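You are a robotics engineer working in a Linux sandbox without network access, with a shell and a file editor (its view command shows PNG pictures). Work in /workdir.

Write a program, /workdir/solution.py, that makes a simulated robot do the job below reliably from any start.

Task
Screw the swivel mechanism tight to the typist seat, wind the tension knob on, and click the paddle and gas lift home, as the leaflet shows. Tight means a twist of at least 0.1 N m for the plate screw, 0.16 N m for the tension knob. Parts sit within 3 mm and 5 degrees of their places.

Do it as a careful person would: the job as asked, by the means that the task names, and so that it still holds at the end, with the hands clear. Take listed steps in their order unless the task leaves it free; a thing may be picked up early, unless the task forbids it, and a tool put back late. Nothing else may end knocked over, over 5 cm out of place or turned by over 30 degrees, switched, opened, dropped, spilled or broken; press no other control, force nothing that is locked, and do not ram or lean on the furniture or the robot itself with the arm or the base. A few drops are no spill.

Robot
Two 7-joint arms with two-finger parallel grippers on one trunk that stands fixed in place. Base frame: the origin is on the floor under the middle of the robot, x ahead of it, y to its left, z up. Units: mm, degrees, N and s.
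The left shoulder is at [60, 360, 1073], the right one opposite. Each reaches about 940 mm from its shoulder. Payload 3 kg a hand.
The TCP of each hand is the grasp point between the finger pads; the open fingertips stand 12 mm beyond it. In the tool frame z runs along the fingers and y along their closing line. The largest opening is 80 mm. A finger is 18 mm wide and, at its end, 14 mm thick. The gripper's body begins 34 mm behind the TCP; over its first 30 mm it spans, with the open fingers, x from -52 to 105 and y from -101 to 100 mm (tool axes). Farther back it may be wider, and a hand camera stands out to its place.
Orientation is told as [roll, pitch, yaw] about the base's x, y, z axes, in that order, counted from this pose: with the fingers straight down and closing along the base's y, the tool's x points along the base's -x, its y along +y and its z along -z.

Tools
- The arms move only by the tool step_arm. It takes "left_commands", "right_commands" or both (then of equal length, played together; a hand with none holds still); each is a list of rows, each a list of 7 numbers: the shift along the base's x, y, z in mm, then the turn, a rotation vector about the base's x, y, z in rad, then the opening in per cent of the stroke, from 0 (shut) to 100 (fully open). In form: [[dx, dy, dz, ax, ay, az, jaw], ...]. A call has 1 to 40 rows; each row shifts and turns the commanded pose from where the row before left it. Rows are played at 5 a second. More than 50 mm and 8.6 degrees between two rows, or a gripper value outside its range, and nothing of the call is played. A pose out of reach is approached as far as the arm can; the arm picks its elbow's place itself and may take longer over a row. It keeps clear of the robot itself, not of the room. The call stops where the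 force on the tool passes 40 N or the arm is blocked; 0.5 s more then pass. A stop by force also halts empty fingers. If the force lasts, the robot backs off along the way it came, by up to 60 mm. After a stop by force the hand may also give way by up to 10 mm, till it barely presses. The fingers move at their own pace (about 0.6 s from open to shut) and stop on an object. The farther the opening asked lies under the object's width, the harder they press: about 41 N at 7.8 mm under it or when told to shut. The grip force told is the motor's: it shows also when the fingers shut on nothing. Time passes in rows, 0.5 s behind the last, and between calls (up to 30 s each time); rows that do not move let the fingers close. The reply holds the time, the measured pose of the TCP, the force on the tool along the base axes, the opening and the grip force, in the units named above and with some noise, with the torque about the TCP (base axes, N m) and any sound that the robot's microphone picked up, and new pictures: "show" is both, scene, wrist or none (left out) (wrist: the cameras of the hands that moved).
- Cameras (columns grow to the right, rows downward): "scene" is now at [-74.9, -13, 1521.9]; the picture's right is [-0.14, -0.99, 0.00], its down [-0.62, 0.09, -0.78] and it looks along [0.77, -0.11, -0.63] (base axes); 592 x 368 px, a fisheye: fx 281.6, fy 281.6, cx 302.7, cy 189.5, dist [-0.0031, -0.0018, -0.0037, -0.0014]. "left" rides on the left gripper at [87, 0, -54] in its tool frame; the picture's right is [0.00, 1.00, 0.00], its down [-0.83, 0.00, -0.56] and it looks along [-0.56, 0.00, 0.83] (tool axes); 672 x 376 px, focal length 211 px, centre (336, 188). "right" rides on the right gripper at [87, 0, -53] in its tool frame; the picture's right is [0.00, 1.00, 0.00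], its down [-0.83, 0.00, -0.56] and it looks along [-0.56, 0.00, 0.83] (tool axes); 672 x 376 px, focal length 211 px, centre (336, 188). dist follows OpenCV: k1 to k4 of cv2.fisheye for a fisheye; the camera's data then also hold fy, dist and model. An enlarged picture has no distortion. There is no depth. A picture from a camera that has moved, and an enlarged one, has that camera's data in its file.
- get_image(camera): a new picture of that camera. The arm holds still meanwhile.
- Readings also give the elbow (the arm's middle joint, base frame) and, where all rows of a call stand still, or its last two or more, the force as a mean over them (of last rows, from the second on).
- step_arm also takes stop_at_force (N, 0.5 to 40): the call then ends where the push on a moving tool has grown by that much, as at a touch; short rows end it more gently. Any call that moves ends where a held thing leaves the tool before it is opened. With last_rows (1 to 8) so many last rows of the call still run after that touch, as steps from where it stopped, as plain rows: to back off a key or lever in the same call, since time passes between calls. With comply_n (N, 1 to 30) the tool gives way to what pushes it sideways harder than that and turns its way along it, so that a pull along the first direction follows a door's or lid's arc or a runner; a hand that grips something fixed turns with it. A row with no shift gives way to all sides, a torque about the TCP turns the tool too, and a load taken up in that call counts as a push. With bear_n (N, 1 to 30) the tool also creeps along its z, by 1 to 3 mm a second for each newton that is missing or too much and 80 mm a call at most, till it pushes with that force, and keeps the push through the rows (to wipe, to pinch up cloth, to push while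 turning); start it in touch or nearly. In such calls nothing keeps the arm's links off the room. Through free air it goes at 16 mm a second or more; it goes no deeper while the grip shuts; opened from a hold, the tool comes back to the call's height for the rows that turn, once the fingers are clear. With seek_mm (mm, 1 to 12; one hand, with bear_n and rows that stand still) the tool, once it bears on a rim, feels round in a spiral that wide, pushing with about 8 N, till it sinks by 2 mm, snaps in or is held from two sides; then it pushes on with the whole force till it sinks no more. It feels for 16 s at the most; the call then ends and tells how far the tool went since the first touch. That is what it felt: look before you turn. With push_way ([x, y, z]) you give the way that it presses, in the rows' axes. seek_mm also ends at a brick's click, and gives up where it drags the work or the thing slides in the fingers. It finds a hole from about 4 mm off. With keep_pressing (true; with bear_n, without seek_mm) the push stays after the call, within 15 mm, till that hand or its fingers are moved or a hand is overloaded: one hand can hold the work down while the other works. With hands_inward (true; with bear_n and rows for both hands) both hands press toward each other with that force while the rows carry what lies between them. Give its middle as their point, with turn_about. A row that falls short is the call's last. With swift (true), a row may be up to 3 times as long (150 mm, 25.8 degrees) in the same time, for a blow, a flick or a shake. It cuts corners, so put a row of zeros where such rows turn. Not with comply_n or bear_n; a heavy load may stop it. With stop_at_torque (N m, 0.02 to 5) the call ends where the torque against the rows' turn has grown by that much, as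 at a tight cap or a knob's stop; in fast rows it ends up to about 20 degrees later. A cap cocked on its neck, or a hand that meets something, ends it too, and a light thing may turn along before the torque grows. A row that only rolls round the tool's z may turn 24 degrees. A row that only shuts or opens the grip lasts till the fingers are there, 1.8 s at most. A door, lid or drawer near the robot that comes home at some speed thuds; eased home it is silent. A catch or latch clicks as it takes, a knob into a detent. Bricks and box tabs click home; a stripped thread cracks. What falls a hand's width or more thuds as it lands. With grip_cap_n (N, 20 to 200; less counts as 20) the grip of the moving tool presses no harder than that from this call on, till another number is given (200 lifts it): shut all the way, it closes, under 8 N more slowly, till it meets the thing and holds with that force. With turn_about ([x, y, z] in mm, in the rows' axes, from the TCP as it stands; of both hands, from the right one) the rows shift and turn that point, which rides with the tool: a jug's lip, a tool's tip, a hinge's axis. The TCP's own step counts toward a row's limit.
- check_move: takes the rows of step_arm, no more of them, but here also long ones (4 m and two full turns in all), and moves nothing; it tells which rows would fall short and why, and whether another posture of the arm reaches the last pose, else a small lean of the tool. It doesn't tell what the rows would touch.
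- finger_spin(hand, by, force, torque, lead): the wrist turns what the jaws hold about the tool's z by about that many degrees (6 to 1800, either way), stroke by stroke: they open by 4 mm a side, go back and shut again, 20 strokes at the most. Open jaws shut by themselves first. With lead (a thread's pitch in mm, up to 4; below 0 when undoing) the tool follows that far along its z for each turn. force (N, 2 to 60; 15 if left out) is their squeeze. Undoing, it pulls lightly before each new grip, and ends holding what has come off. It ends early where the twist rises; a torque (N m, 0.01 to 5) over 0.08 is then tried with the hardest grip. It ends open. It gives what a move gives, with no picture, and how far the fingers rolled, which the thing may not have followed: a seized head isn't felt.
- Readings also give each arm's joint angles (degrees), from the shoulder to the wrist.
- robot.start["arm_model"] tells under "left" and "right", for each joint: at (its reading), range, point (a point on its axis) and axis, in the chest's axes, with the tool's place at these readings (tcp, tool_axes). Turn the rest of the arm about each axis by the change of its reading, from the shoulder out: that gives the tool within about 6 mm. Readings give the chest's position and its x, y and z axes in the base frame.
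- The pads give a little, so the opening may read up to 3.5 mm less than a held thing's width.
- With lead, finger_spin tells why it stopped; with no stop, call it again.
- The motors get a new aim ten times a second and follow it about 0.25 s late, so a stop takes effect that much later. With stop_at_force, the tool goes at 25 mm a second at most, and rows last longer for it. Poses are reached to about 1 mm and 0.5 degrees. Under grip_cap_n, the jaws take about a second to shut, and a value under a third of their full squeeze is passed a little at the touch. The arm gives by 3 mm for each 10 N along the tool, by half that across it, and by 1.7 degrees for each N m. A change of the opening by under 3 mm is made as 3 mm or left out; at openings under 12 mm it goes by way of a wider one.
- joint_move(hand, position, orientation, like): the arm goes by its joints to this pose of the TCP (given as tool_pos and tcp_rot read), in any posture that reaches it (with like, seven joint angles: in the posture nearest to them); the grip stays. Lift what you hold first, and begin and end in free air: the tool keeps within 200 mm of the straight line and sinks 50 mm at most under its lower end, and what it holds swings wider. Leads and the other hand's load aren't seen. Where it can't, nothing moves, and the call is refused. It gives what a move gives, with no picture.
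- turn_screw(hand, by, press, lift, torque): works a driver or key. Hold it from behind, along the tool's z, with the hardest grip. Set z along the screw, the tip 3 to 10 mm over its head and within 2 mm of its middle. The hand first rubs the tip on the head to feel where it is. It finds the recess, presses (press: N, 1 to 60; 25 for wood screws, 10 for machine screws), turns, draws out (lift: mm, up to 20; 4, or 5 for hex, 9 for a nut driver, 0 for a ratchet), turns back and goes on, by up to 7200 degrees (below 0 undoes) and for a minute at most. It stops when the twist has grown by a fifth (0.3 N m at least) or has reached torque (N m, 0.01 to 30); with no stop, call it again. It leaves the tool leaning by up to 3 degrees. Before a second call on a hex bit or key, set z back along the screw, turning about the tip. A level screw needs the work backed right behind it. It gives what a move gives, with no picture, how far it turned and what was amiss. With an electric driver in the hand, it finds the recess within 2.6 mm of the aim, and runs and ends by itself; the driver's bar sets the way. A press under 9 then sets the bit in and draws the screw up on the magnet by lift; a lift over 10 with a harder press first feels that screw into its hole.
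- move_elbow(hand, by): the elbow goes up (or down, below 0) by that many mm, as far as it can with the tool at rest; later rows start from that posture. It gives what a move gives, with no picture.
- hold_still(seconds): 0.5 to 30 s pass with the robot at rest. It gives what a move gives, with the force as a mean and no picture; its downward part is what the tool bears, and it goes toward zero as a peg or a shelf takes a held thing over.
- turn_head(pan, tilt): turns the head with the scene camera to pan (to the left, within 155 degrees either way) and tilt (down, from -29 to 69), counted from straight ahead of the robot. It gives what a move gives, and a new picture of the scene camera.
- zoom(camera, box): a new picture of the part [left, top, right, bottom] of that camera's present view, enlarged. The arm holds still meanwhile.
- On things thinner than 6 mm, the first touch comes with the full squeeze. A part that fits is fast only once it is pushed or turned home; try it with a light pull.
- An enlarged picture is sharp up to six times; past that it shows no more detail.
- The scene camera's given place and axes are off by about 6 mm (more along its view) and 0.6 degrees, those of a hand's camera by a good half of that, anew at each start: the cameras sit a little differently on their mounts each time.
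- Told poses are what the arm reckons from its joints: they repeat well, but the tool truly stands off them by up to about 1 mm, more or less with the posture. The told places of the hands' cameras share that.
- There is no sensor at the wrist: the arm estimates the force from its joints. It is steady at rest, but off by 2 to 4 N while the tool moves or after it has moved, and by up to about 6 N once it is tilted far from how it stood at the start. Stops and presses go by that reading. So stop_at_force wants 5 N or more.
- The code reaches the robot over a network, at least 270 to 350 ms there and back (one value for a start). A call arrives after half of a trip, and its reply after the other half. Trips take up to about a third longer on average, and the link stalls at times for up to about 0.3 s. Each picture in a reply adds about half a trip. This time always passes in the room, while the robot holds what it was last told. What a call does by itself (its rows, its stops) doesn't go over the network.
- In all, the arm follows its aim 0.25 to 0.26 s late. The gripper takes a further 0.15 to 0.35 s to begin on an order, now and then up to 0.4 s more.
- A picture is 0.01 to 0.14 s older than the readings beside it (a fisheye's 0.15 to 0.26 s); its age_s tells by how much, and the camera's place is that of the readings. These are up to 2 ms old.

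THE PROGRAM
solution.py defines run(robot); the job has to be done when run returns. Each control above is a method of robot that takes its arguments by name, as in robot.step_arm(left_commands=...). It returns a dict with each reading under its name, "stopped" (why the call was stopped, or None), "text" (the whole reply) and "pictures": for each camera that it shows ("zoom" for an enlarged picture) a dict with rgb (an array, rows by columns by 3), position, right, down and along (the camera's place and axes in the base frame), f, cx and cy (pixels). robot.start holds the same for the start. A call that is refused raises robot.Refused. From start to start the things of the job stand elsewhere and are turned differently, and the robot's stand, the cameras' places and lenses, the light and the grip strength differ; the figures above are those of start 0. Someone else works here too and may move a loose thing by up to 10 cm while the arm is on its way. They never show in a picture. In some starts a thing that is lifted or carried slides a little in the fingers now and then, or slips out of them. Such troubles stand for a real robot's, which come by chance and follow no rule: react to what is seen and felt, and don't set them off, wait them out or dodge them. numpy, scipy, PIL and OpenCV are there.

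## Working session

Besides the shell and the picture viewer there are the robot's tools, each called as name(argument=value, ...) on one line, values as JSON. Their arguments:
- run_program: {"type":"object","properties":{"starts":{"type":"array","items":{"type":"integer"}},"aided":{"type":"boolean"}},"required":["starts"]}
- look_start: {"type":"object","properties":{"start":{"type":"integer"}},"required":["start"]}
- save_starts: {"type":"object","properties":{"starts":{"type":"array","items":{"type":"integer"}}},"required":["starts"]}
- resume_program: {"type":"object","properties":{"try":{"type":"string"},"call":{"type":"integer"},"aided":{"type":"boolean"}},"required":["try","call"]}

Start 0 reads:
clock: 0.0
left_tool_pos: [483.9, 41.2, 1024.7]
left_tcp_rot: [0.0, 0.0, -0.1]
left_contact_force: [0.0, 0.0, 0.0]
left_torque: [0.0, 0.0, 0.0]
left_gripper_width: 80.0
left_gripper_force: 0.1
left_joint angles: [28.2, -0.1, 8.7, 125.8, 0.0, 54.2, 36.9]
left_elbow: [126.1, 311.1, 1388.9]
right_tool_pos: [462.4, -323.8, 1099.9]
right_tcp_rot: [0.0, -0.1, 0.2]
right_contact_force: [0.0, 0.0, 0.0]
right_torque: [0.0, 0.0, 0.0]
right_gripper_width: 80.0
right_gripper_force: 0.0
right_joint angles: [-0.3, -26.7, 5.0, 141.3, 2.4, 65.2, 2.9]
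right_elbow: [-7.9, -352.0, 1392.1]
chest position: [0.1, 0.1, 1072.9]
chest axes: [[1.0, 0.0, 0.0], [0.0, 1.0, 0.0], [0.0, 0.0, 1.0]]
head pan, tilt: [-8.3, 39.1]
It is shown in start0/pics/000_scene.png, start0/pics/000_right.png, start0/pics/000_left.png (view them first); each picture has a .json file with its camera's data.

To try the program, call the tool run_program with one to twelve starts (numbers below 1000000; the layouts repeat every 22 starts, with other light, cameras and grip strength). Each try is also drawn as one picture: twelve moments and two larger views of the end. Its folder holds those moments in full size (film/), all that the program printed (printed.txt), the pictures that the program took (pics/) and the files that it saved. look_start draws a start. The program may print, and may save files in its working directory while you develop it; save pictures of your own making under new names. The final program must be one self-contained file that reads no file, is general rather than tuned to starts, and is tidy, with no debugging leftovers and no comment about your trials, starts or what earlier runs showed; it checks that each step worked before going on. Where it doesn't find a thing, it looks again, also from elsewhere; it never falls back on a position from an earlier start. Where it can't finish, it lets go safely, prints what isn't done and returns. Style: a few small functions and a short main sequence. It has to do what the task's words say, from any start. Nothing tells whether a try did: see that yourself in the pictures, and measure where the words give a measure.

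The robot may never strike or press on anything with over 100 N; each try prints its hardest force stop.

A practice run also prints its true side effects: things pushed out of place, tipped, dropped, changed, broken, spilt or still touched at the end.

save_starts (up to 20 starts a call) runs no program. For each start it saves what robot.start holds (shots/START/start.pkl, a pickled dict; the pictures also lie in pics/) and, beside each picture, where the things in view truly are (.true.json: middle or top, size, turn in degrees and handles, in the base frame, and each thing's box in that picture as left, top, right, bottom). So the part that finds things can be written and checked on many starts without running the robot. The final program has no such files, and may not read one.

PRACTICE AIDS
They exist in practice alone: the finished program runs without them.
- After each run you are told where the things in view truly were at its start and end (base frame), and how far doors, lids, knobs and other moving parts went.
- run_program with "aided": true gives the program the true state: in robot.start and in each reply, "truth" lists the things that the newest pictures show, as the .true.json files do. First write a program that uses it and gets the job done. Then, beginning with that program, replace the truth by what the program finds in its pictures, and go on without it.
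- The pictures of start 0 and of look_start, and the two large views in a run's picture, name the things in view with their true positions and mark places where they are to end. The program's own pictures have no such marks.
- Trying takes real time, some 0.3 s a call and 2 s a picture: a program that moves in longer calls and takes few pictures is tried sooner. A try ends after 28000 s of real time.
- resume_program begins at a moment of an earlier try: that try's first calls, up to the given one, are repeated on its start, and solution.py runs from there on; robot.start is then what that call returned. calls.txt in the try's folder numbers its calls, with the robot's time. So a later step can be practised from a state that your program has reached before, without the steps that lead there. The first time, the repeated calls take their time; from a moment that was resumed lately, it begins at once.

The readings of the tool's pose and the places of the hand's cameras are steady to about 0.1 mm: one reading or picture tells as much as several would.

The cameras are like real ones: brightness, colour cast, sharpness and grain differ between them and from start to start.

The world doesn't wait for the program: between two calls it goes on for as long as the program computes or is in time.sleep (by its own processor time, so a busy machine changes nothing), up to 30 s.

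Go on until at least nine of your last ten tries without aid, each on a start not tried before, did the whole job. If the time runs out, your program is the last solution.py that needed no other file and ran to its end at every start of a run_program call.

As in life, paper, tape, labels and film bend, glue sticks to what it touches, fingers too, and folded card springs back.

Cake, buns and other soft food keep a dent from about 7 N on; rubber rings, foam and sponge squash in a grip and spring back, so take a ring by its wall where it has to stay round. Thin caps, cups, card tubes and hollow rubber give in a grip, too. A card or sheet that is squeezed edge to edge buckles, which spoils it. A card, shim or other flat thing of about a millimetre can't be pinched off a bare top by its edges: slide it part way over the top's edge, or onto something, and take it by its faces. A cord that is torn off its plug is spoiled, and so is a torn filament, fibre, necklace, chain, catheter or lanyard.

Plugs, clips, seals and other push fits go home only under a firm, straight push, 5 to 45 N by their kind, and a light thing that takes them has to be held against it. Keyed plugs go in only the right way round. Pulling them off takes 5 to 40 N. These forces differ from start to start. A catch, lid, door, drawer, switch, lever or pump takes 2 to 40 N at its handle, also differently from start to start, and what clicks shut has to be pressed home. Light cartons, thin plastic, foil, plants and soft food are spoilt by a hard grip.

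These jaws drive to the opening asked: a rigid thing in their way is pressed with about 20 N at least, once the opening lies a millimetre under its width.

```bash
cd /workdir; ls -laR . | head -60; cat start0/pics/*.json
```

```text
.:
total 16
drwxr-xr-x  4 agent agent 4096 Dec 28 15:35 .
drwxr-xr-x 22 root  root  4096 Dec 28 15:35 ..
drwxr-xr-x  2 agent agent 4096 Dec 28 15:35 pics
drwxr-xr-x  3 agent agent 4096 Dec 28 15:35 start0

./pics:
total 8
drwxr-xr-x 2 agent agent 4096 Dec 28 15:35 .
drwxr-xr-x 4 agent agent 4096 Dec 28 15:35 ..

./start0:
total 12
drwxr-xr-x 3 agent agent 4096 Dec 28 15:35 .
drwxr-xr-x 4 agent agent 4096 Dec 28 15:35 ..
drwxr-xr-x 2 agent agent 4096 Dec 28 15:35 pics

./start0/pics:
total 1048
drwxr-xr-x 2 agent agent   4096 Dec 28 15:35 .
drwxr-xr-x 3 agent agent   4096 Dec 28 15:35 ..
-rw-r--r-- 1 agent agent    193 Jan  1  1970 000_left.json
-rw-r--r-- 1 agent agent 401524 Jan  1  1970 000_left.png
-rw-r--r-- 1 agent agent    194 Jan  1  1970 000_right.json
-rw-r--r-- 1 agent agent 359647 Jan  1  1970 000_right.png
-rw-r--r-- 1 agent agent    276 Jan  1  1970 000_scene.json
-rw-r--r-- 1 agent agent 285956 Jan  1  1970 000_scene.png
{"position": [396.9, 40.6, 1078.0], "right": [0.0022, 1.0, 0.0012], "down": [0.8266, -0.0025, 0.5629], "along": [0.5629, -0.0003, -0.8266], "f": 211.0, "cx": 336.0, "cy": 188.0, "age_s": 0.109}{"position": [374.9, -323.5, 1153.6], "right": [-0.0018, 1.0, 0.0007], "down": [0.8255, 0.0011, 0.5644], "along": [0.5644, 0.0016, -0.8255], "f": 211.0, "cx": 336.0, "cy": 188.0, "age_s": 0.119}{"position": [-74.9, -13.0, 1521.9], "right": [-0.1435, -0.9896, 0.0], "down": [-0.6247, 0.0906, -0.7756], "along": [0.7676, -0.1113, -0.6312], "f": 281.6, "cx": 302.7, "cy": 189.5, "fy": 281.6, "dist": [-0.0031, -0.0018, -0.0037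, -0.0014], "model": "fisheye", "age_s": 0.182}
```

View /workdir/start0/pics/000_scene.png

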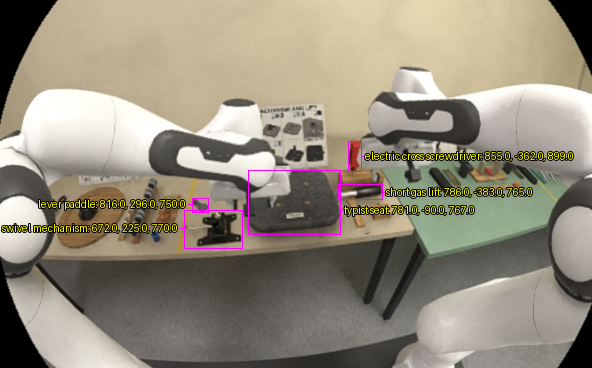

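View /workdir/start0/pics/000_right.png

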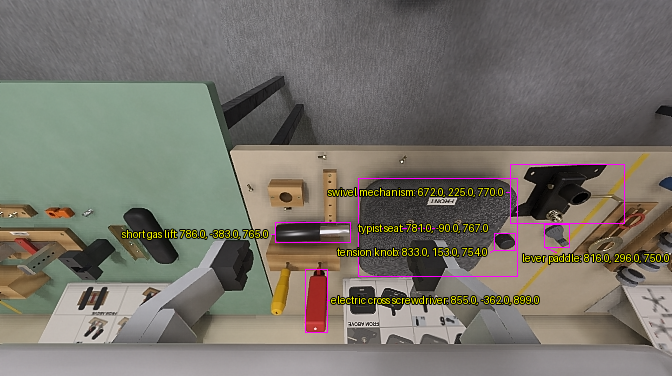

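View /workdir/start0/pics/000_left.png

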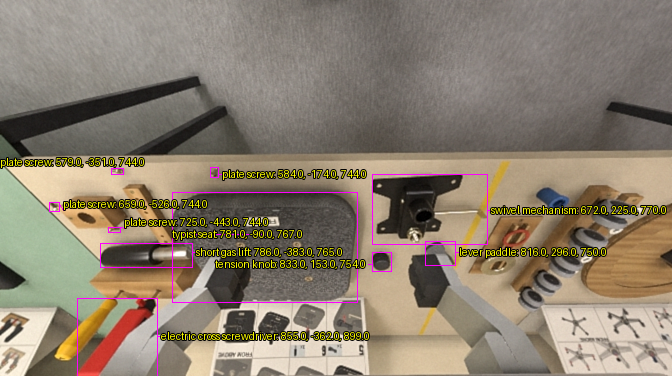

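save_starts(starts=[0,1,2,3,4,5,6,7,8,9,10,11])

```text
shots/0: start.pkl, pics/000_scene.true.json, pics/000_right.true.json, pics/000_left.true.json
shots/1: start.pkl, pics/000_scene.true.json, pics/000_right.true.json, pics/000_left.true.json
shots/2: start.pkl, pics/000_scene.true.json, pics/000_right.true.json, pics/000_left.true.json
shots/3: start.pkl, pics/000_scene.true.json, pics/000_right.true.json, pics/000_left.true.json
shots/4: start.pkl, pics/000_scene.true.json, pics/000_right.true.json, pics/000_left.true.json
shots/5: start.pkl, pics/000_scene.true.json, pics/000_right.true.json, pics/000_left.true.json
shots/6: start.pkl, pics/000_scene.true.json, pics/000_right.true.json, pics/000_left.true.json
shots/7: start.pkl, pics/000_scene.true.json, pics/000_right.true.json, pics/000_left.true.json
shots/8: start.pkl, pics/000_scene.true.json, pics/000_right.true.json, pics/000_left.true.json
shots/9: start.pkl, pics/000_scene.true.json, pics/000_right.true.json, pics/000_left.true.json
shots/10: start.pkl, pics/000_scene.true.json, pics/000_right.true.json, pics/000_left.true.json
shots/11: start.pkl, pics/000_scene.true.json, pics/000_right.true.json, pics/000_left.true.json
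```

```bash
cd /workdir; nproc; free -g; python3 -c "import cv2, scipy, numpy, sys; print(cv2.__version__, scipy.__version__, numpy.__version__, sys.version)"; pip list 2>/dev/null
```

```text
2
               total        used        free      shared  buff/cache   available
Mem:               3           0           3           0           0           3
Swap:              0           0           0
4.12.0 1.16.1 2.3.5 3.13.15 (main, Aug  5 2026, 12:25:43) [GCC 15.3.0]
```

```bash
cd /workdir; cat shots/0/pics/000_left.true.json; echo; cat shots/0/pics/000_scene.true.json; echo; python3 -c "
import pickle
s=pickle.load(open('shots/0/start.pkl','rb'))
for k,v in s.items():
    if k!='pictures': print(k, repr(v))
print({k:{kk:(vv if kk!='rgb' else vv.shape) for kk,vv in v.items()} for k,v in s['pictures'].items()})
"; ls shots/0/pics
```

```text
{"time_s": 0.0, "things": [{"name": "typist seat", "centre": [781.0, -90.0, 767.0], "size": [349.0, 324.0, 55.0], "yaw": -90.0, "tilt": 0, "foot_top_z": [740.0, 795.0], "box": [172, 192, 357, 302]}, {"name": "swivel mechanism", "centre": [672.0, 225.0, 770.0], "size": [216.0, 148.0, 60.0], "yaw": 93.0, "tilt": 0, "foot_top_z": [740.0, 800.0], "box": [372, 174, 487, 244]}, {"name": "plate screw", "centre": [659.0, -526.0, 744.0], "size": [11.0, 11.0, 18.0], "yaw": -157.0, "tilt": 77, "foot_top_z": [737.0, 752.0], "box": [49, 202, 59, 211]}, {"name": "plate screw", "centre": [725.0, -443.0, 744.0], "size": [11.0, 11.0, 18.0], "yaw": 134.0, "tilt": 78, "foot_top_z": [736.0, 753.0], "box": [108, 227, 120, 232]}, {"name": "plate screw", "centre": [579.0, -351.0, 744.0], "size": [11.0, 11.0, 18.0], "yaw": -137.0, "tilt": 78, "foot_top_z": [736.0, 753.0], "box": [111, 168, 123, 174]}, {"name": "plate screw", "centre": [584.0, -174.0, 744.0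], "size": [11.0, 11.0, 18.0], "yaw": -163.0, "tilt": 78, "foot_top_z": [736.0, 753.0], "box": [210, 167, 218, 177]}, {"name": "tension knob", "centre": [833.0, 153.0, 754.0], "size": [40.0, 40.0, 29.0], "yaw": 145.0, "tilt": 0, "foot_top_z": [740.0, 769.0], "box": [372, 252, 391, 271]}, {"name": "lever paddle", "centre": [816.0, 296.0, 750.0], "size": [83.0, 41.0, 20.0], "yaw": -133.0, "tilt": 0, "foot_top_z": [740.0, 760.0], "box": [425, 241, 455, 265]}, {"name": "short gas lift", "centre": [786.0, -383.0, 765.0], "size": [50.0, 50.0, 195.0], "yaw": 2.0, "tilt": 91, "foot_top_z": [731.0, 799.0], "box": [100, 243, 192, 267]}, {"name": "electric cross screwdriver", "centre": [855.0, -362.0, 899.0], "size": [42.0, 42.0, 134.0], "yaw": -90.0, "tilt": 0, "foot_top_z": [832.0, 966.0], "box": [77, 298, 157, 376]}]}
{"time_s": 0.0, "things": [{"name": "typist seat", "centre": [781.0, -90.0, 767.0], "size": [349.0, 324.0, 55.0], "yaw": -90.0, "tilt": 0, "foot_top_z": [740.0, 795.0], "box": [248, 170, 340, 234]}, {"name": "swivel mechanism", "centre": [672.0, 225.0, 770.0], "size": [216.0, 148.0, 60.0], "yaw": 93.0, "tilt": 0, "foot_top_z": [740.0, 800.0], "box": [184, 210, 242, 248]}, {"name": "plate screw", "centre": [659.0, -526.0, 744.0], "size": [11.0, 11.0, 18.0], "yaw": -157.0, "tilt": 77, "foot_top_z": [737.0, 752.0]}, {"name": "plate screw", "centre": [725.0, -443.0, 744.0], "size": [11.0, 11.0, 18.0], "yaw": 134.0, "tilt": 78, "foot_top_z": [736.0, 753.0]}, {"name": "plate screw", "centre": [579.0, -351.0, 744.0], "size": [11.0, 11.0, 18.0], "yaw": -137.0, "tilt": 78, "foot_top_z": [736.0, 753.0]}, {"name": "plate screw", "centre": [584.0, -174.0, 744.0], "size": [11.0, 11.0, 18.0], "yaw": -163.0, "tilt": 78, "foot_top_z": [736.0, 753.0]}, {"name": "tension knob", "centre":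 [833.0, 153.0, 754.0], "size": [40.0, 40.0, 29.0], "yaw": 145.0, "tilt": 0, "foot_top_z": [740.0, 769.0]}, {"name": "lever paddle", "centre": [816.0, 296.0, 750.0], "size": [83.0, 41.0, 20.0], "yaw": -133.0, "tilt": 0, "foot_top_z": [740.0, 760.0], "box": [192, 198, 208, 212]}, {"name": "short gas lift", "centre": [786.0, -383.0, 765.0], "size": [50.0, 50.0, 195.0], "yaw": 2.0, "tilt": 91, "foot_top_z": [731.0, 799.0], "box": [338, 184, 382, 199]}, {"name": "electric cross screwdriver", "centre": [855.0, -362.0, 899.0], "size": [42.0, 42.0, 134.0], "yaw": -90.0, "tilt": 0, "foot_top_z": [832.0, 966.0], "box": [348, 141, 361, 171]}]}
stopped None
text 'clock: 0.0\nleft_tool_pos: [483.9, 41.2, 1024.7]\nleft_tcp_rot: [0.0, 0.0, -0.1]\nleft_contact_force: [0.0, 0.0, 0.0]\nleft_torque: [0.0, 0.0, 0.0]\nleft_gripper_width: 80.0\nleft_gripper_force: 0.1\nleft_joint angles: [28.2, -0.1, 8.7, 125.8, 0.0, 54.2, 36.9]\nleft_elbow: [126.1, 311.1, 1388.9]\nright_tool_pos: [462.4, -323.8, 1099.9]\nright_tcp_rot: [0.0, -0.1, 0.2]\nright_contact_force: [0.0, 0.0, 0.0]\nright_torque: [0.0, 0.0, 0.0]\nright_gripper_width: 80.0\nright_gripper_force: 0.0\nright_joint angles: [-0.3, -26.7, 5.0, 141.3, 2.4, 65.2, 2.9]\nright_elbow: [-7.9, -352.0, 1392.1]\nchest position: [0.1, 0.1, 1072.9]\nchest axes: [[1.0, 0.0, 0.0], [0.0, 1.0, 0.0], [0.0, 0.0, 1.0]]\nhead pan, tilt: [-8.3, 39.1]'
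clock 0.0
left_tool_pos [483.9, 41.2, 1024.7]
left_tcp_rot [0.0, 0.0, -0.1]
left_contact_force [0.0, 0.0, 0.0]
left_torque [0.0, 0.0, 0.0]
left_gripper_width 80.0
left_gripper_force 0.1
left_joint angles [28.2, -0.1, 8.7, 125.8, 0.0, 54.2, 36.9]
left_elbow [126.1, 311.1, 1388.9]
right_tool_pos [462.4, -323.8, 1099.9]
right_tcp_rot [0.0, -0.1, 0.2]
right_contact_force [0.0, 0.0, 0.0]
right_torque [0.0, 0.0, 0.0]
right_gripper_width 80.0
right_gripper_force 0.0
right_joint angles [-0.3, -26.7, 5.0, 141.3, 2.4, 65.2, 2.9]
right_elbow [-7.9, -352.0, 1392.1]
chest position [0.1, 0.1, 1072.9]
chest axes [[1.0, 0.0, 0.0], [0.0, 1.0, 0.0], [0.0, 0.0, 1.0]]
head pan, tilt [-8.3, 39.1]
arm_model {'left': {'at': [28.24, -0.06, 8.71, 125.82, -0.03, 54.23, 36.91], 'range': [[-164.0, 164.0], [-99.0, 99.0], [-164.0, 164.0], [6.0, 174.0], [-164.0, 164.0], [-33.0, 179.0], [-209.0, 119.0]], 'point': [[60.0, 360.0, 0.0], [60.0, 360.0, 0.0], [59.7, 360.2, 316.0], [125.6, 310.6, 316.1], [413.2, 94.3, 158.6], [413.2, 94.3, 158.6], [483.5, 41.4, 51.6]], 'axis': [[0.0, 0.0, -1.0], [0.4732, 0.881, 0.0], [0.001, -0.0005, -1.0], [0.6012, 0.7991, 0.0002], [-0.6485, 0.4878, 0.5844], [0.6014, 0.7989, 0.0005], [-0.0004, -0.0003, 1.0]], 'slides': [False, False, False, False, False, False, False], 'tcp': [483.6, 41.4, -48.4], 'tool_axes': [[-1.0, 0.0011, -0.0004], [0.0011, 1.0, 0.0003], [0.0004, 0.0003, -1.0]]}, 'right': {'at': [-0.34, -26.69, 4.97, 141.31, 2.42, 65.19, 2.93], 'range': [[-164.0, 164.0], [-99.0, 99.0], [-164.0, 164.0], [6.0, 174.0], [-164.0, 164.0], [-33.0, 179.0], [-209.0, 119.0]], 'point': [[60.0, -360.0, 0.0], [60.0, -360.0, 0.0], [-81.9, -359.2, 282.3], [-8.5, -352.5, 319.2], [374.1, -328.4, 233.8], [374.1, -328.4, 233.8], [462.2, -323.7, 127.0]], 'axis': [[0.0, 0.0, 1.0], [0.0059, 1.0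, 0.0], [-0.4492, 0.0027, 0.8934], [-0.0715, 0.9967, -0.0389], [0.9073, 0.0488, -0.4176], [-0.0539, 0.9985, -0.0006], [0.0023, -0.0004, -1.0]], 'slides': [False, False, False, False, False, False, False], 'tcp': [462.5, -323.7, 27.0], 'tool_axes': [[-1.0, -0.0028, -0.0023], [-0.0028, 1.0, -0.0004], [0.0023, -0.0004, -1.0]]}}
{'scene': {'position': array([ -74.9,  -13. , 1521.9]), 'right': array([-0.1435, -0.9896,  0.    ]), 'down': array([-0.6247,  0.0906, -0.7756]), 'along': array([ 0.7676, -0.1113, -0.6312]), 'f': 281.6, 'cx': 302.7, 'cy': 189.5, 'fy': 281.6, 'dist': array([-0.0031, -0.0018, -0.0037, -0.0014]), 'model': 'fisheye', 'age_s': 0.182, 'rgb': (368, 592, 3)}, 'right': {'position': array([ 374.9, -323.5, 1153.6]), 'right': array([-1.8e-03,  1.0e+00,  7.0e-04]), 'down': array([0.8255, 0.0011, 0.5644]), 'along': array([ 0.5644,  0.0016, -0.8255]), 'f': 211.0, 'cx': 336.0, 'cy': 188.0, 'age_s': 0.119, 'rgb': (376, 672, 3)}, 'left': {'position': array([ 396.9,   40.6, 1078. ]), 'right': array([0.0022, 1.    , 0.0012]), 'down': array([ 0.8266, -0.0025,  0.5629]), 'along': array([ 5.629e-01, -3.000e-04, -8.266e-01]), 'f': 211.0, 'cx': 336.0, 'cy': 188.0, 'age_s': 0.109, 'rgb': (376, 672, 3)}}
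000_left.json
000_left.png
000_left.true.json
000_right.json
000_right.png
000_right.true.json
000_scene.json
000_scene.png
000_scene.true.json
```

```bash
cd /workdir; mkdir -p my; python3 -c "
import pickle, numpy as np
from PIL import Image
ims=[pickle.load(open(f'shots/{i}/start.pkl','rb'))['pictures']['scene']['rgb'] for i in range(12)]
print([i.shape for i in ims])
g=np.vstack([np.hstack(ims[r*3:r*3+3]) for r in range(4)])
Image.fromarray(g).save('my/scenes.png')
"
```

```text
[(368, 592, 3), (368, 592, 3), (368, 592, 3), (368, 592, 3), (368, 592, 3), (368, 592, 3), (368, 592, 3), (368, 592, 3), (368, 592, 3), (368, 592, 3), (368, 592, 3), (368, 592, 3)]
```

View /workdir/my/scenes.png

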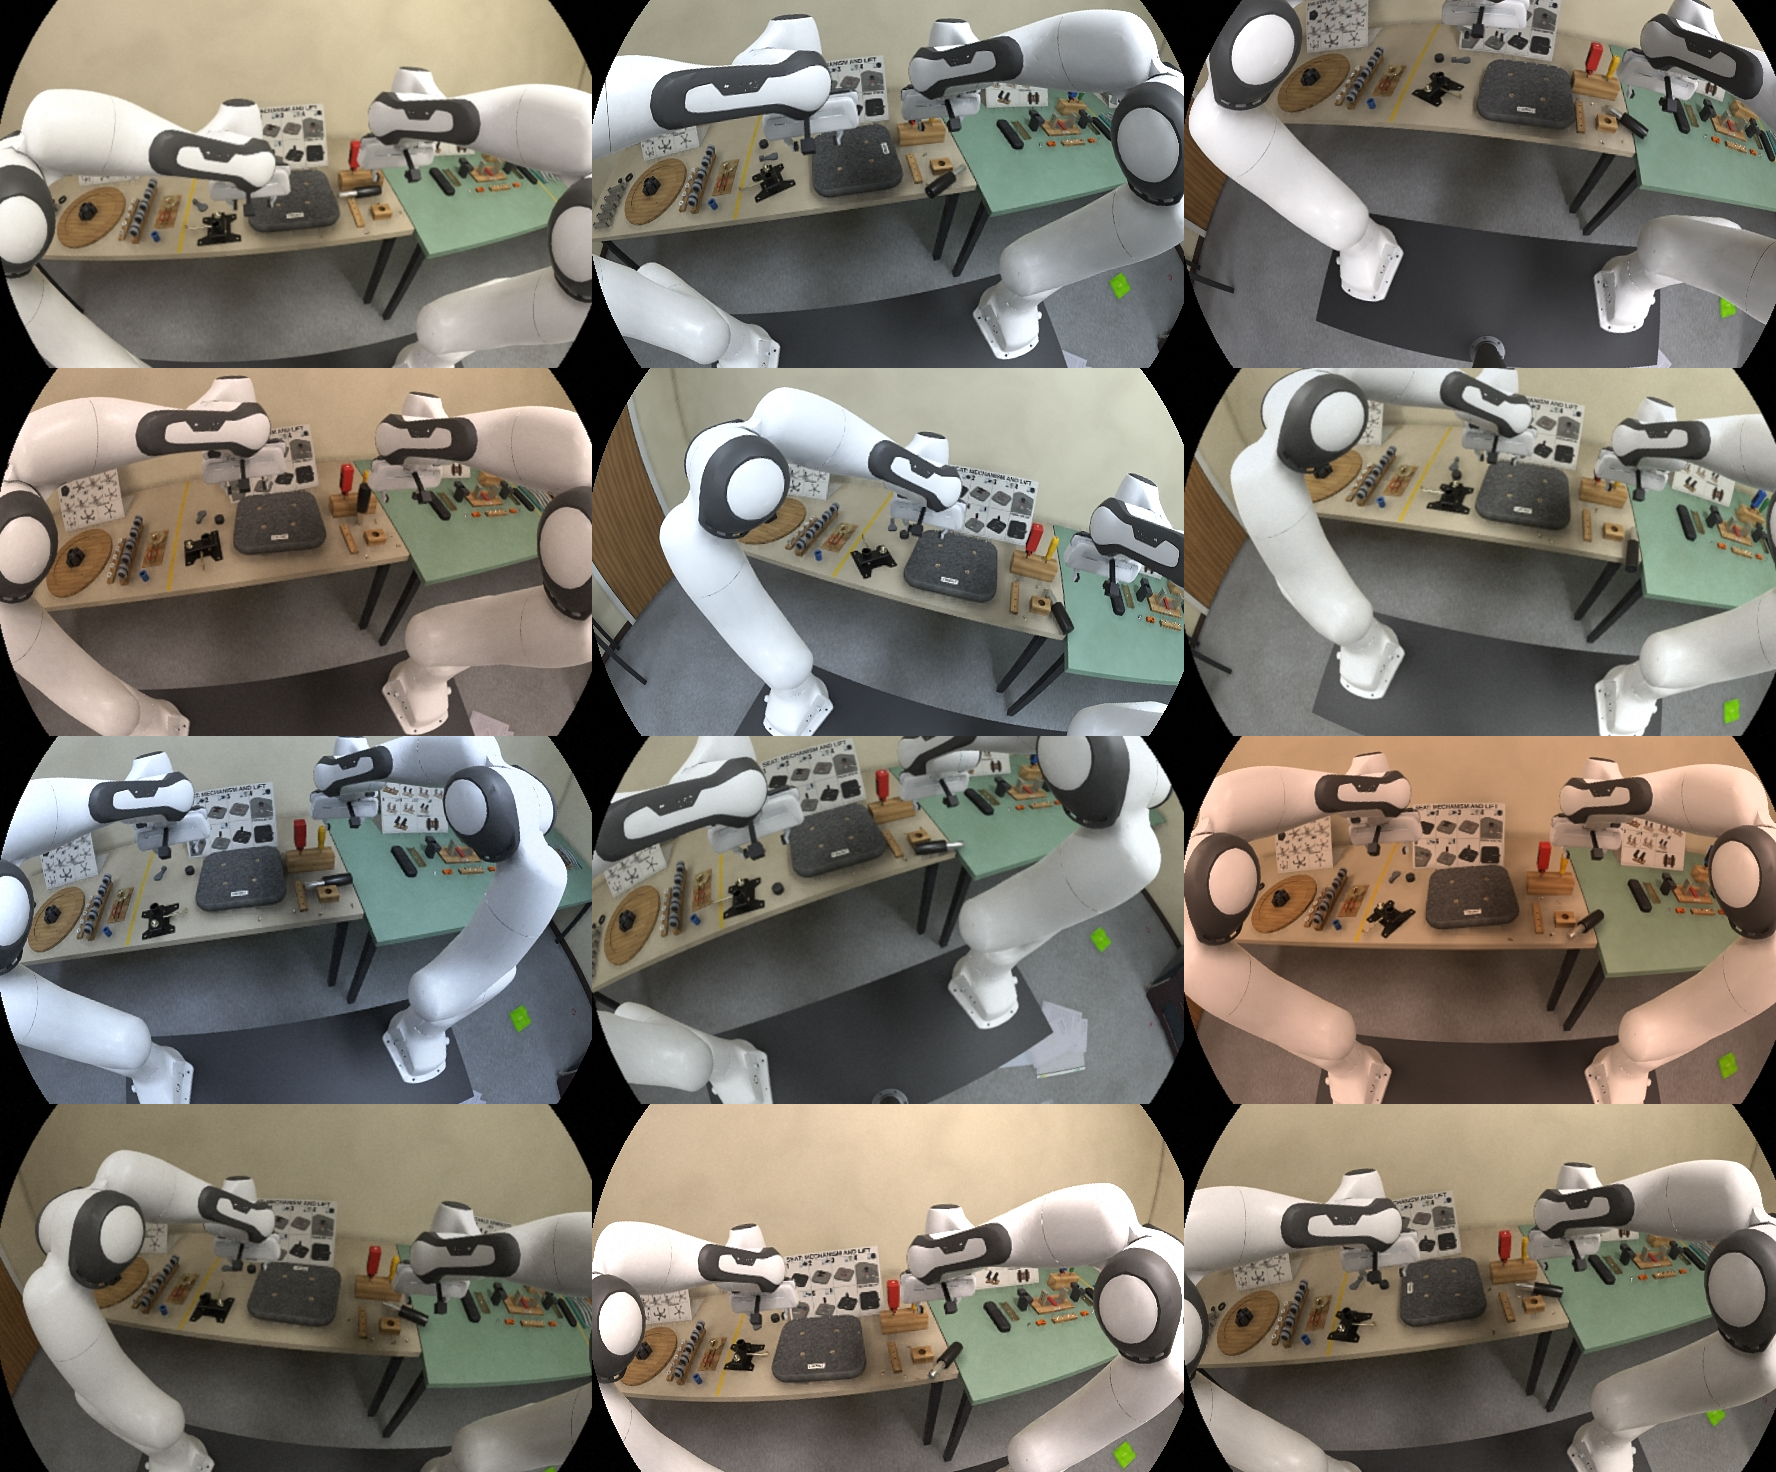

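```bash
cd /workdir; python3 - <<'E'
import json
for i in range(12):
    t={}
    seen=[]
    for c in ('scene','left','right'):
        for th in json.load(open(f'shots/{i}/pics/000_{c}.true.json'))['things']:
            key=(th['name'],tuple(th['centre']))
            if key not in t: t[key]=th
    print('start',i)
    for k in sorted(t):
        th=t[k]; print('   ',th['name'],th['centre'],th['size'],th['yaw'],th['tilt'],{k:v for k,v in th.items() if k not in('name','centre','size','yaw','tilt','box')})
E
cat > solution.py <<'E'
import numpy as np
from scipy.spatial.transform import Rotation as Rot
from PIL import Image
def run(robot):
    s=robot.start
    print(s.get('truth'))
    r=robot.step_arm(left_commands=[[0,30,10,0,0,0,100]]*10, right_commands=[[0,-10,0,0,0,0,100]]*10)
    print(r['text'])
    r=robot.get_image(camera='scene')
    print(r['text'])
    r=robot.zoom(camera='scene', box=[250,95,335,175])
    print(r['text'])
    print({k:v for k,v in r['pictures']['zoom'].items() if k!='rgb'}, r['pictures']['zoom']['rgb'].shape)
    r=robot.zoom(camera='scene', box=[170,130,420,260])
    r=robot.zoom(camera='scene', box=[330,130,420,240])
    r=robot.joint_move(hand='left', position=[700,-90,1000], orientation=[0,-35,0])
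    print(r['text'])
    r=robot.get_image(camera='left')
    for b in ([200,0,472,188],[200,100,472,288],[200,188,472,376]):
        r=robot.zoom(camera='left', box=b)
        print({k:v for k,v in r['pictures']['zoom'].items() if k!='rgb'}, r['pictures']['zoom']['rgb'].shape)
E
```

```text
start 0
    electric cross screwdriver [855.0, -362.0, 899.0] [42.0, 42.0, 134.0] -90.0 0 {'foot_top_z': [832.0, 966.0]}
    lever paddle [816.0, 296.0, 750.0] [83.0, 41.0, 20.0] -133.0 0 {'foot_top_z': [740.0, 760.0]}
    plate screw [579.0, -351.0, 744.0] [11.0, 11.0, 18.0] -137.0 78 {'foot_top_z': [736.0, 753.0]}
    plate screw [584.0, -174.0, 744.0] [11.0, 11.0, 18.0] -163.0 78 {'foot_top_z': [736.0, 753.0]}
    plate screw [659.0, -526.0, 744.0] [11.0, 11.0, 18.0] -157.0 77 {'foot_top_z': [737.0, 752.0]}
    plate screw [725.0, -443.0, 744.0] [11.0, 11.0, 18.0] 134.0 78 {'foot_top_z': [736.0, 753.0]}
    short gas lift [786.0, -383.0, 765.0] [50.0, 50.0, 195.0] 2.0 91 {'foot_top_z': [731.0, 799.0]}
    swivel mechanism [672.0, 225.0, 770.0] [216.0, 148.0, 60.0] 93.0 0 {'foot_top_z': [740.0, 800.0]}
    tension knob [833.0, 153.0, 754.0] [40.0, 40.0, 29.0] 145.0 0 {'foot_top_z': [740.0, 769.0]}
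    typist seat [781.0, -90.0, 767.0] [349.0, 324.0, 55.0] -90.0 0 {'foot_top_z': [740.0, 795.0]}
start 1
    cross screwdriver [805.0, -348.0, 841.0] [32.0, 28.0, 190.0] -90.0 1 {'foot_top_z': [746.0, 936.0]}
    electric cross screwdriver [805.0, -263.0, 899.0] [42.0, 42.0, 134.0] -90.0 0 {'foot_top_z': [832.0, 966.0]}
    lever paddle [820.0, 344.0, 750.0] [83.0, 41.0, 20.0] -84.0 0 {'foot_top_z': [740.0, 760.0]}
    plate screw [540.0, -260.0, 744.0] [11.0, 11.0, 18.0] -154.0 78 {'foot_top_z': [736.0, 753.0]}
    short gas lift [540.0, -334.0, 765.0] [50.0, 50.0, 195.0] 39.0 91 {'foot_top_z': [734.0, 795.0]}
    swivel mechanism [671.0, 340.0, 770.0] [216.0, 148.0, 60.0] 111.0 0 {'foot_top_z': [740.0, 800.0]}
    tension knob [911.0, 380.0, 754.0] [40.0, 40.0, 29.0] 124.0 0 {'foot_top_z': [740.0, 769.0]}
    typist seat [709.0, -17.0, 767.0] [349.0, 324.0, 55.0] 2.0 0 {'foot_top_z': [740.0, 795.0]}Traceback (most recent call last):
  File "<stdin>", line 11, in <module>
KeyError: 'size'
```

run_program(starts=[0], aided=true)

```text
start 0: the program ran to its end; ended at 10 s after 10 calls; force stops 0; side effects: none; picture: runs/002_start0/film.png
truly, at the start (base frame, mm): typist seat middle [781.0, -90.0, 767.0], turned -90.0 degrees; swivel mechanism middle [672.0, 225.0, 770.0], turned 93.0 degrees; plate screw middle [659.0, -526.0, 744.0], turned -157.0 degrees; plate screw middle [725.0, -443.0, 744.0], turned 134.0 degrees; plate screw middle [579.0, -351.0, 744.0], turned -137.0 degrees; plate screw middle [584.0, -174.0, 744.0], turned -163.0 degrees; tension knob middle [833.0, 153.0, 754.0], turned 145.0 degrees; lever paddle middle [816.0, 296.0, 750.0], turned -133.0 degrees; short gas lift middle [786.0, -383.0, 765.0],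 turned 2.0 degrees; electric cross screwdriver middle [855.0, -362.0, 899.0], turned -90.0 degrees
truly, at the end (base frame, mm): typist seat middle [781.0, -90.0, 767.0], turned -90.0 degrees; swivel mechanism middle [672.0, 225.0, 770.0], turned 93.0 degrees; plate screw middle [579.0, -351.0, 744.0], turned -137.0 degrees; plate screw middle [584.0, -174.0, 744.0], turned -163.0 degrees; tension knob middle [833.0, 153.0, 754.0], turned 145.0 degrees; lever paddle middle [816.0, 296.0, 750.0], turned -133.0 degrees; short gas lift middle [786.0, -383.0, 765.0], turned 2.0 degrees; electric cross screwdriver middle [855.0, -362.0, 899.0], turned -90.0 degrees; way bar (green end pushed in: it drives in; red: o middle [850.0, -362.0, 848.0], slid to 5.0 (shut -5.0, open 5.0); electric cross screwdriver shaft middle [856.0, -362.0, 795.0], turned to -0.0 degrees (shut 0.0, open 360.0); cross screwdriver middle [855.0, -447.0, 841.0], turned -90.0 degrees; leaflet middle [1116.0, -84.0, 873.0], turned -88.0 degrees
truly, parts that move: way bar (green end pushed in: it drives in; red: o slides from -5 (shut) to 5 (open) mm: 5 at the start, 5 to 5 on the way, 5 at the end; electric cross screwdriver shaft turns from 0 (shut) to 360 (open) degrees: -0 at the start, -0 to -0 on the way, -0 at the end
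-0.09, -0.2, -0.05]
left_gripper_width: 80.0
left_gripper_force: 0.0
left_joint angles: [13.4, -24.2, -9.7, 135.2, -4.2, 68.6, 6.0]
left_elbow: [8.9, 386.0, 1394.8]
right_tool_pos: [462.3, -423.6, 1100.1]
right_tcp_rot: [0.0, -0.1, 0.2]
right_contact_force: [2.4, 2.1, -0.3]
right_torque: [-0.18, 0.27, -0.16]
right_gripper_width: 80.0
right_gripper_force: 0.2
right_joint angles: [-5.3, -26.0, -3.3, 140.8, -1.6, 65.1, -7.8]
right_elbow: [-5.0, -359.0, 1393.0]
left joints allow a turn about the tool's z of: [260.0, -120.0]
right joints allow a turn about the tool's z of: [180.0, -250.0]
chest position: [0.2, -0.0, 1072.9]
chest axes: [[1.0, 0.0, -0.0001], [0.0, 1.0, 0.0001], [0.0001, -0.0001, 1.0]]
head pan, tilt: [-8.3, 39.1]
taken
6.63 times; it has an f, cx and cy of its own
{'position': array([ -74.8,  -13. , 1521.9]), 'right': array([-0.1435, -0.9896,  0.    ]), 'down': array([-0.6247,  0.0906, -0.7756]), 'along': array([ 0.7676, -0.1113, -0.6312]), 'f': 1867.4, 'cx': 368.1, 'cy': 674.1, 'age_s': 0.163} (592, 592, 3)
clock: 7.7
left_tool_pos: [699.7, -89.9, 999.7]
left_tcp_rot: [0.0, -35.0, -0.1]
left_contact_force: [-1.9, 2.1, -1.2]
left_torque: [-0.23, -0.23, 0.09]
left_gripper_width: 80.0
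left_gripper_force: 0.0
left_joint angles: [46.8, 34.9, -12.1, 89.2, -27.8, 31.3, 59.2]
left_elbow: [242.1, 192.0, 1286.0]
right_tool_pos: [462.0, -424.0, 1100.2]
right_tcp_rot: [0.0, -0.1, 0.1]
right_contact_force: [-1.4, 1.5, 0.0]
right_torque: [-0.18, -0.15, -0.18]
right_gripper_width: 80.0
right_gripper_force: 0.0
right_joint angles: [-5.4, -26.1, -3.3, 140.8, -1.6, 65.1, -7.8]
right_elbow: [-5.0, -359.0, 1393.0]
chest position: [0.1, 0.1, 1072.9]
chest axes: [[1.0, -0.0001, 0.0], [0.0001, 1.0, 0.0], [0.0, 0.0, 1.0]]
head pan, tilt: [-8.3, 39.1]
{'position': array([598. , -90.3, 993.7]), 'right': array([3.3e-03, 1.0e+00, 6.0e-04]), 'down': array([ 0.3554, -0.0017,  0.9347]), 'along': array([ 0.9347, -0.0029, -0.3554]), 'f': 422.1, 'cx': 336.0, 'cy': 376.0, 'age_s': 0.103} (376, 672, 3)
{'position': array([598. , -90.3, 993.7]), 'right': array([3.2e-03, 1.0e+00, 6.0e-04]), 'down': array([ 0.3554, -0.0017,  0.9347]), 'along': array([ 0.9347, -0.0028, -0.3554]), 'f': 422.1, 'cx': 336.0, 'cy': 176.0, 'age_s': 0.1} (376, 672, 3)
{'position': array([598. , -90.3, 993.7]), 'right': array([3.3e-03, 1.0e+00, 7.0e-04]), 'down': array([ 0.3554, -0.0018,  0.9347]), 'along': array([ 0.9347, -0.0028, -0.3554]), 'f': 422.1, 'cx': 336.0, 'cy': 0.0, 'age_s': 0.114} (376, 672, 3)
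```

```bash
cd /workdir; ls -R runs/002_start0; cat runs/002_start0/calls.txt; head -c 3000 runs/002_start0/printed.txt; grep -h -o '"name": "[^"]*"' shots/*/pics/*.true.json | sort | uniq -c
```

```text
runs/002_start0:
calls.txt
film
film.png
pics
printed.txt
solution.py

runs/002_start0/film:
00_0s.png
01_0s.png
02_3s.png
03_3s.png
04_3s.png
05_3s.png
06_9s.png
07_9s.png
08_9s.png
09_9s.png
10_10s.png
11_10s.png

runs/002_start0/pics:
000_left.json
000_left.png
000_right.json
000_right.png
000_scene.json
000_scene.png
002_scene.json
002_scene.png
003_zoom.json
003_zoom.png
004_zoom.json
004_zoom.png
005_zoom.json
005_zoom.png
007_left.json
007_left.png
008_zoom.json
008_zoom.png
010_zoom.json
010_zoom.png
011_zoom.json
011_zoom.png
1 2.7 s step_arm
2 3.1 s get_image
3 3.6 s zoom
4 4.1 s zoom
5 4.6 s zoom
6 7.7 s joint_move
7 8.1 s get_image
8 8.6 s zoom
9 9.1 s zoom
10 9.6 s zoom
[{'name': 'typist seat', 'centre': [781.0, -90.0, 767.0], 'size': [349.0, 324.0, 55.0], 'yaw': -90.0, 'tilt': 0, 'foot_top_z': [740.0, 795.0]}, {'name': 'swivel mechanism', 'centre': [672.0, 225.0, 770.0], 'size': [216.0, 148.0, 60.0], 'yaw': 93.0, 'tilt': 0, 'foot_top_z': [740.0, 800.0]}, {'name': 'plate screw', 'centre': [659.0, -526.0, 744.0], 'size': [11.0, 11.0, 18.0], 'yaw': -157.0, 'tilt': 77, 'foot_top_z': [737.0, 752.0]}, {'name': 'plate screw', 'centre': [725.0, -443.0, 744.0], 'size': [11.0, 11.0, 18.0], 'yaw': 134.0, 'tilt': 78, 'foot_top_z': [736.0, 753.0]}, {'name': 'plate screw', 'centre': [579.0, -351.0, 744.0], 'size': [11.0, 11.0, 18.0], 'yaw': -137.0, 'tilt': 78, 'foot_top_z': [736.0, 753.0]}, {'name': 'plate screw', 'centre': [584.0, -174.0, 744.0], 'size': [11.0, 11.0, 18.0], 'yaw': -163.0, 'tilt': 78, 'foot_top_z': [736.0, 753.0]}, {'name': 'tension knob', 'centre': [833.0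, 153.0, 754.0], 'size': [40.0, 40.0, 29.0], 'yaw': 145.0, 'tilt': 0, 'foot_top_z': [740.0, 769.0]}, {'name': 'lever paddle', 'centre': [816.0, 296.0, 750.0], 'size': [83.0, 41.0, 20.0], 'yaw': -133.0, 'tilt': 0, 'foot_top_z': [740.0, 760.0]}, {'name': 'short gas lift', 'centre': [786.0, -383.0, 765.0], 'size': [50.0, 50.0, 195.0], 'yaw': 2.0, 'tilt': 91, 'foot_top_z': [731.0, 799.0]}, {'name': 'electric cross screwdriver', 'centre': [855.0, -362.0, 899.0], 'size': [42.0, 42.0, 134.0], 'yaw': -90.0, 'tilt': 0, 'foot_top_z': [832.0, 966.0]}]
clock: 2.7
left_tool_pos: [483.6, 341.7, 1125.0]
left_tcp_rot: [-0.1, -0.1, -0.1]
left_contact_force: [-1.7, -0.5, -0.4]
left_torque: [-0.09, -0.2, -0.05]
left_gripper_width: 80.0
left_gripper_force: 0.0
left_joint angles: [13.4, -24.2, -9.7, 135.2, -4.2, 68.6, 6.0]
left_elbow: [8.9, 386.0, 1394.8]
right_tool_pos: [462.3, -423.6, 1100.1]
right_tcp_rot: [0.0, -0.1, 0.2]
right_contact_force: [2.4, 2.1, -0.3]
right_torque: [-0.18, 0.27, -0.16]
right_gripper_width: 80.0
right_gripper_force: 0.2
right_joint angles: [-5.3, -26.0, -3.3, 140.8, -1.6, 65.1, -7.8]
right_elbow: [-5.0, -359.0, 1393.0]
left joints allow a turn about the tool's z of: [260.0, -120.0]
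right joints allow a turn about the tool's z of: [180.0, -250.0]
chest position: [0.2, -0.0, 1072.9]
chest axes: [[1.0, 0.0, -0.0001], [0.0, 1.0, 0.0001], [0.0001, -0.0001, 1.0]]
head pan, tilt: [-8.3, 39.1]
taken
6.63 times; it has an f, cx and cy of its own
{'position': array([ -74.8,  -13. , 1521.9]), 'right': array([-0.1435, -0.9896,  0.    ]), 'down': array([-0.6247,  0.0906, -0.7756]), 'along': array([ 0.7676, -0.1113, -0.6312]), 'f': 1867.4, 'cx': 368.1, 'cy': 674.1, 'age_s': 0.163} (592, 592, 3)
clock: 7.7
left_tool_pos: [699.7, -89.9, 999.7]
left_tcp_rot: [0.0, -35.0, -0.1]
left_contact_force: [-1.9, 2.1, -1.2]
left_torque: [-0.23, -0.23, 0.09]
left_gripper_width: 80.0
left_gripper_force: 0.0
left_joint angles: [46.8, 34.9, -12.1, 89.2, -27.8, 31.3, 59.2]
left_elbow: [242.1, 192.0, 1286.0]
right_tool_pos: [462.0, -424.0, 1100.2]
right_tcp_rot: [0.0, -0.1, 0.1]
rig     33 "name": "cross screwdriver"
     18 "name": "electric cross screwdriver shaft"
     36 "name": "electric cross screwdriver"
     36 "name": "lever paddle"
    123 "name": "plate screw"
     36 "name": "short gas lift"
     36 "name": "swivel mechanism"
     36 "name": "tension knob"
     36 "name": "typist seat"
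     30 "name": "way bar (green end pushed in: it drives in; red: o"
```

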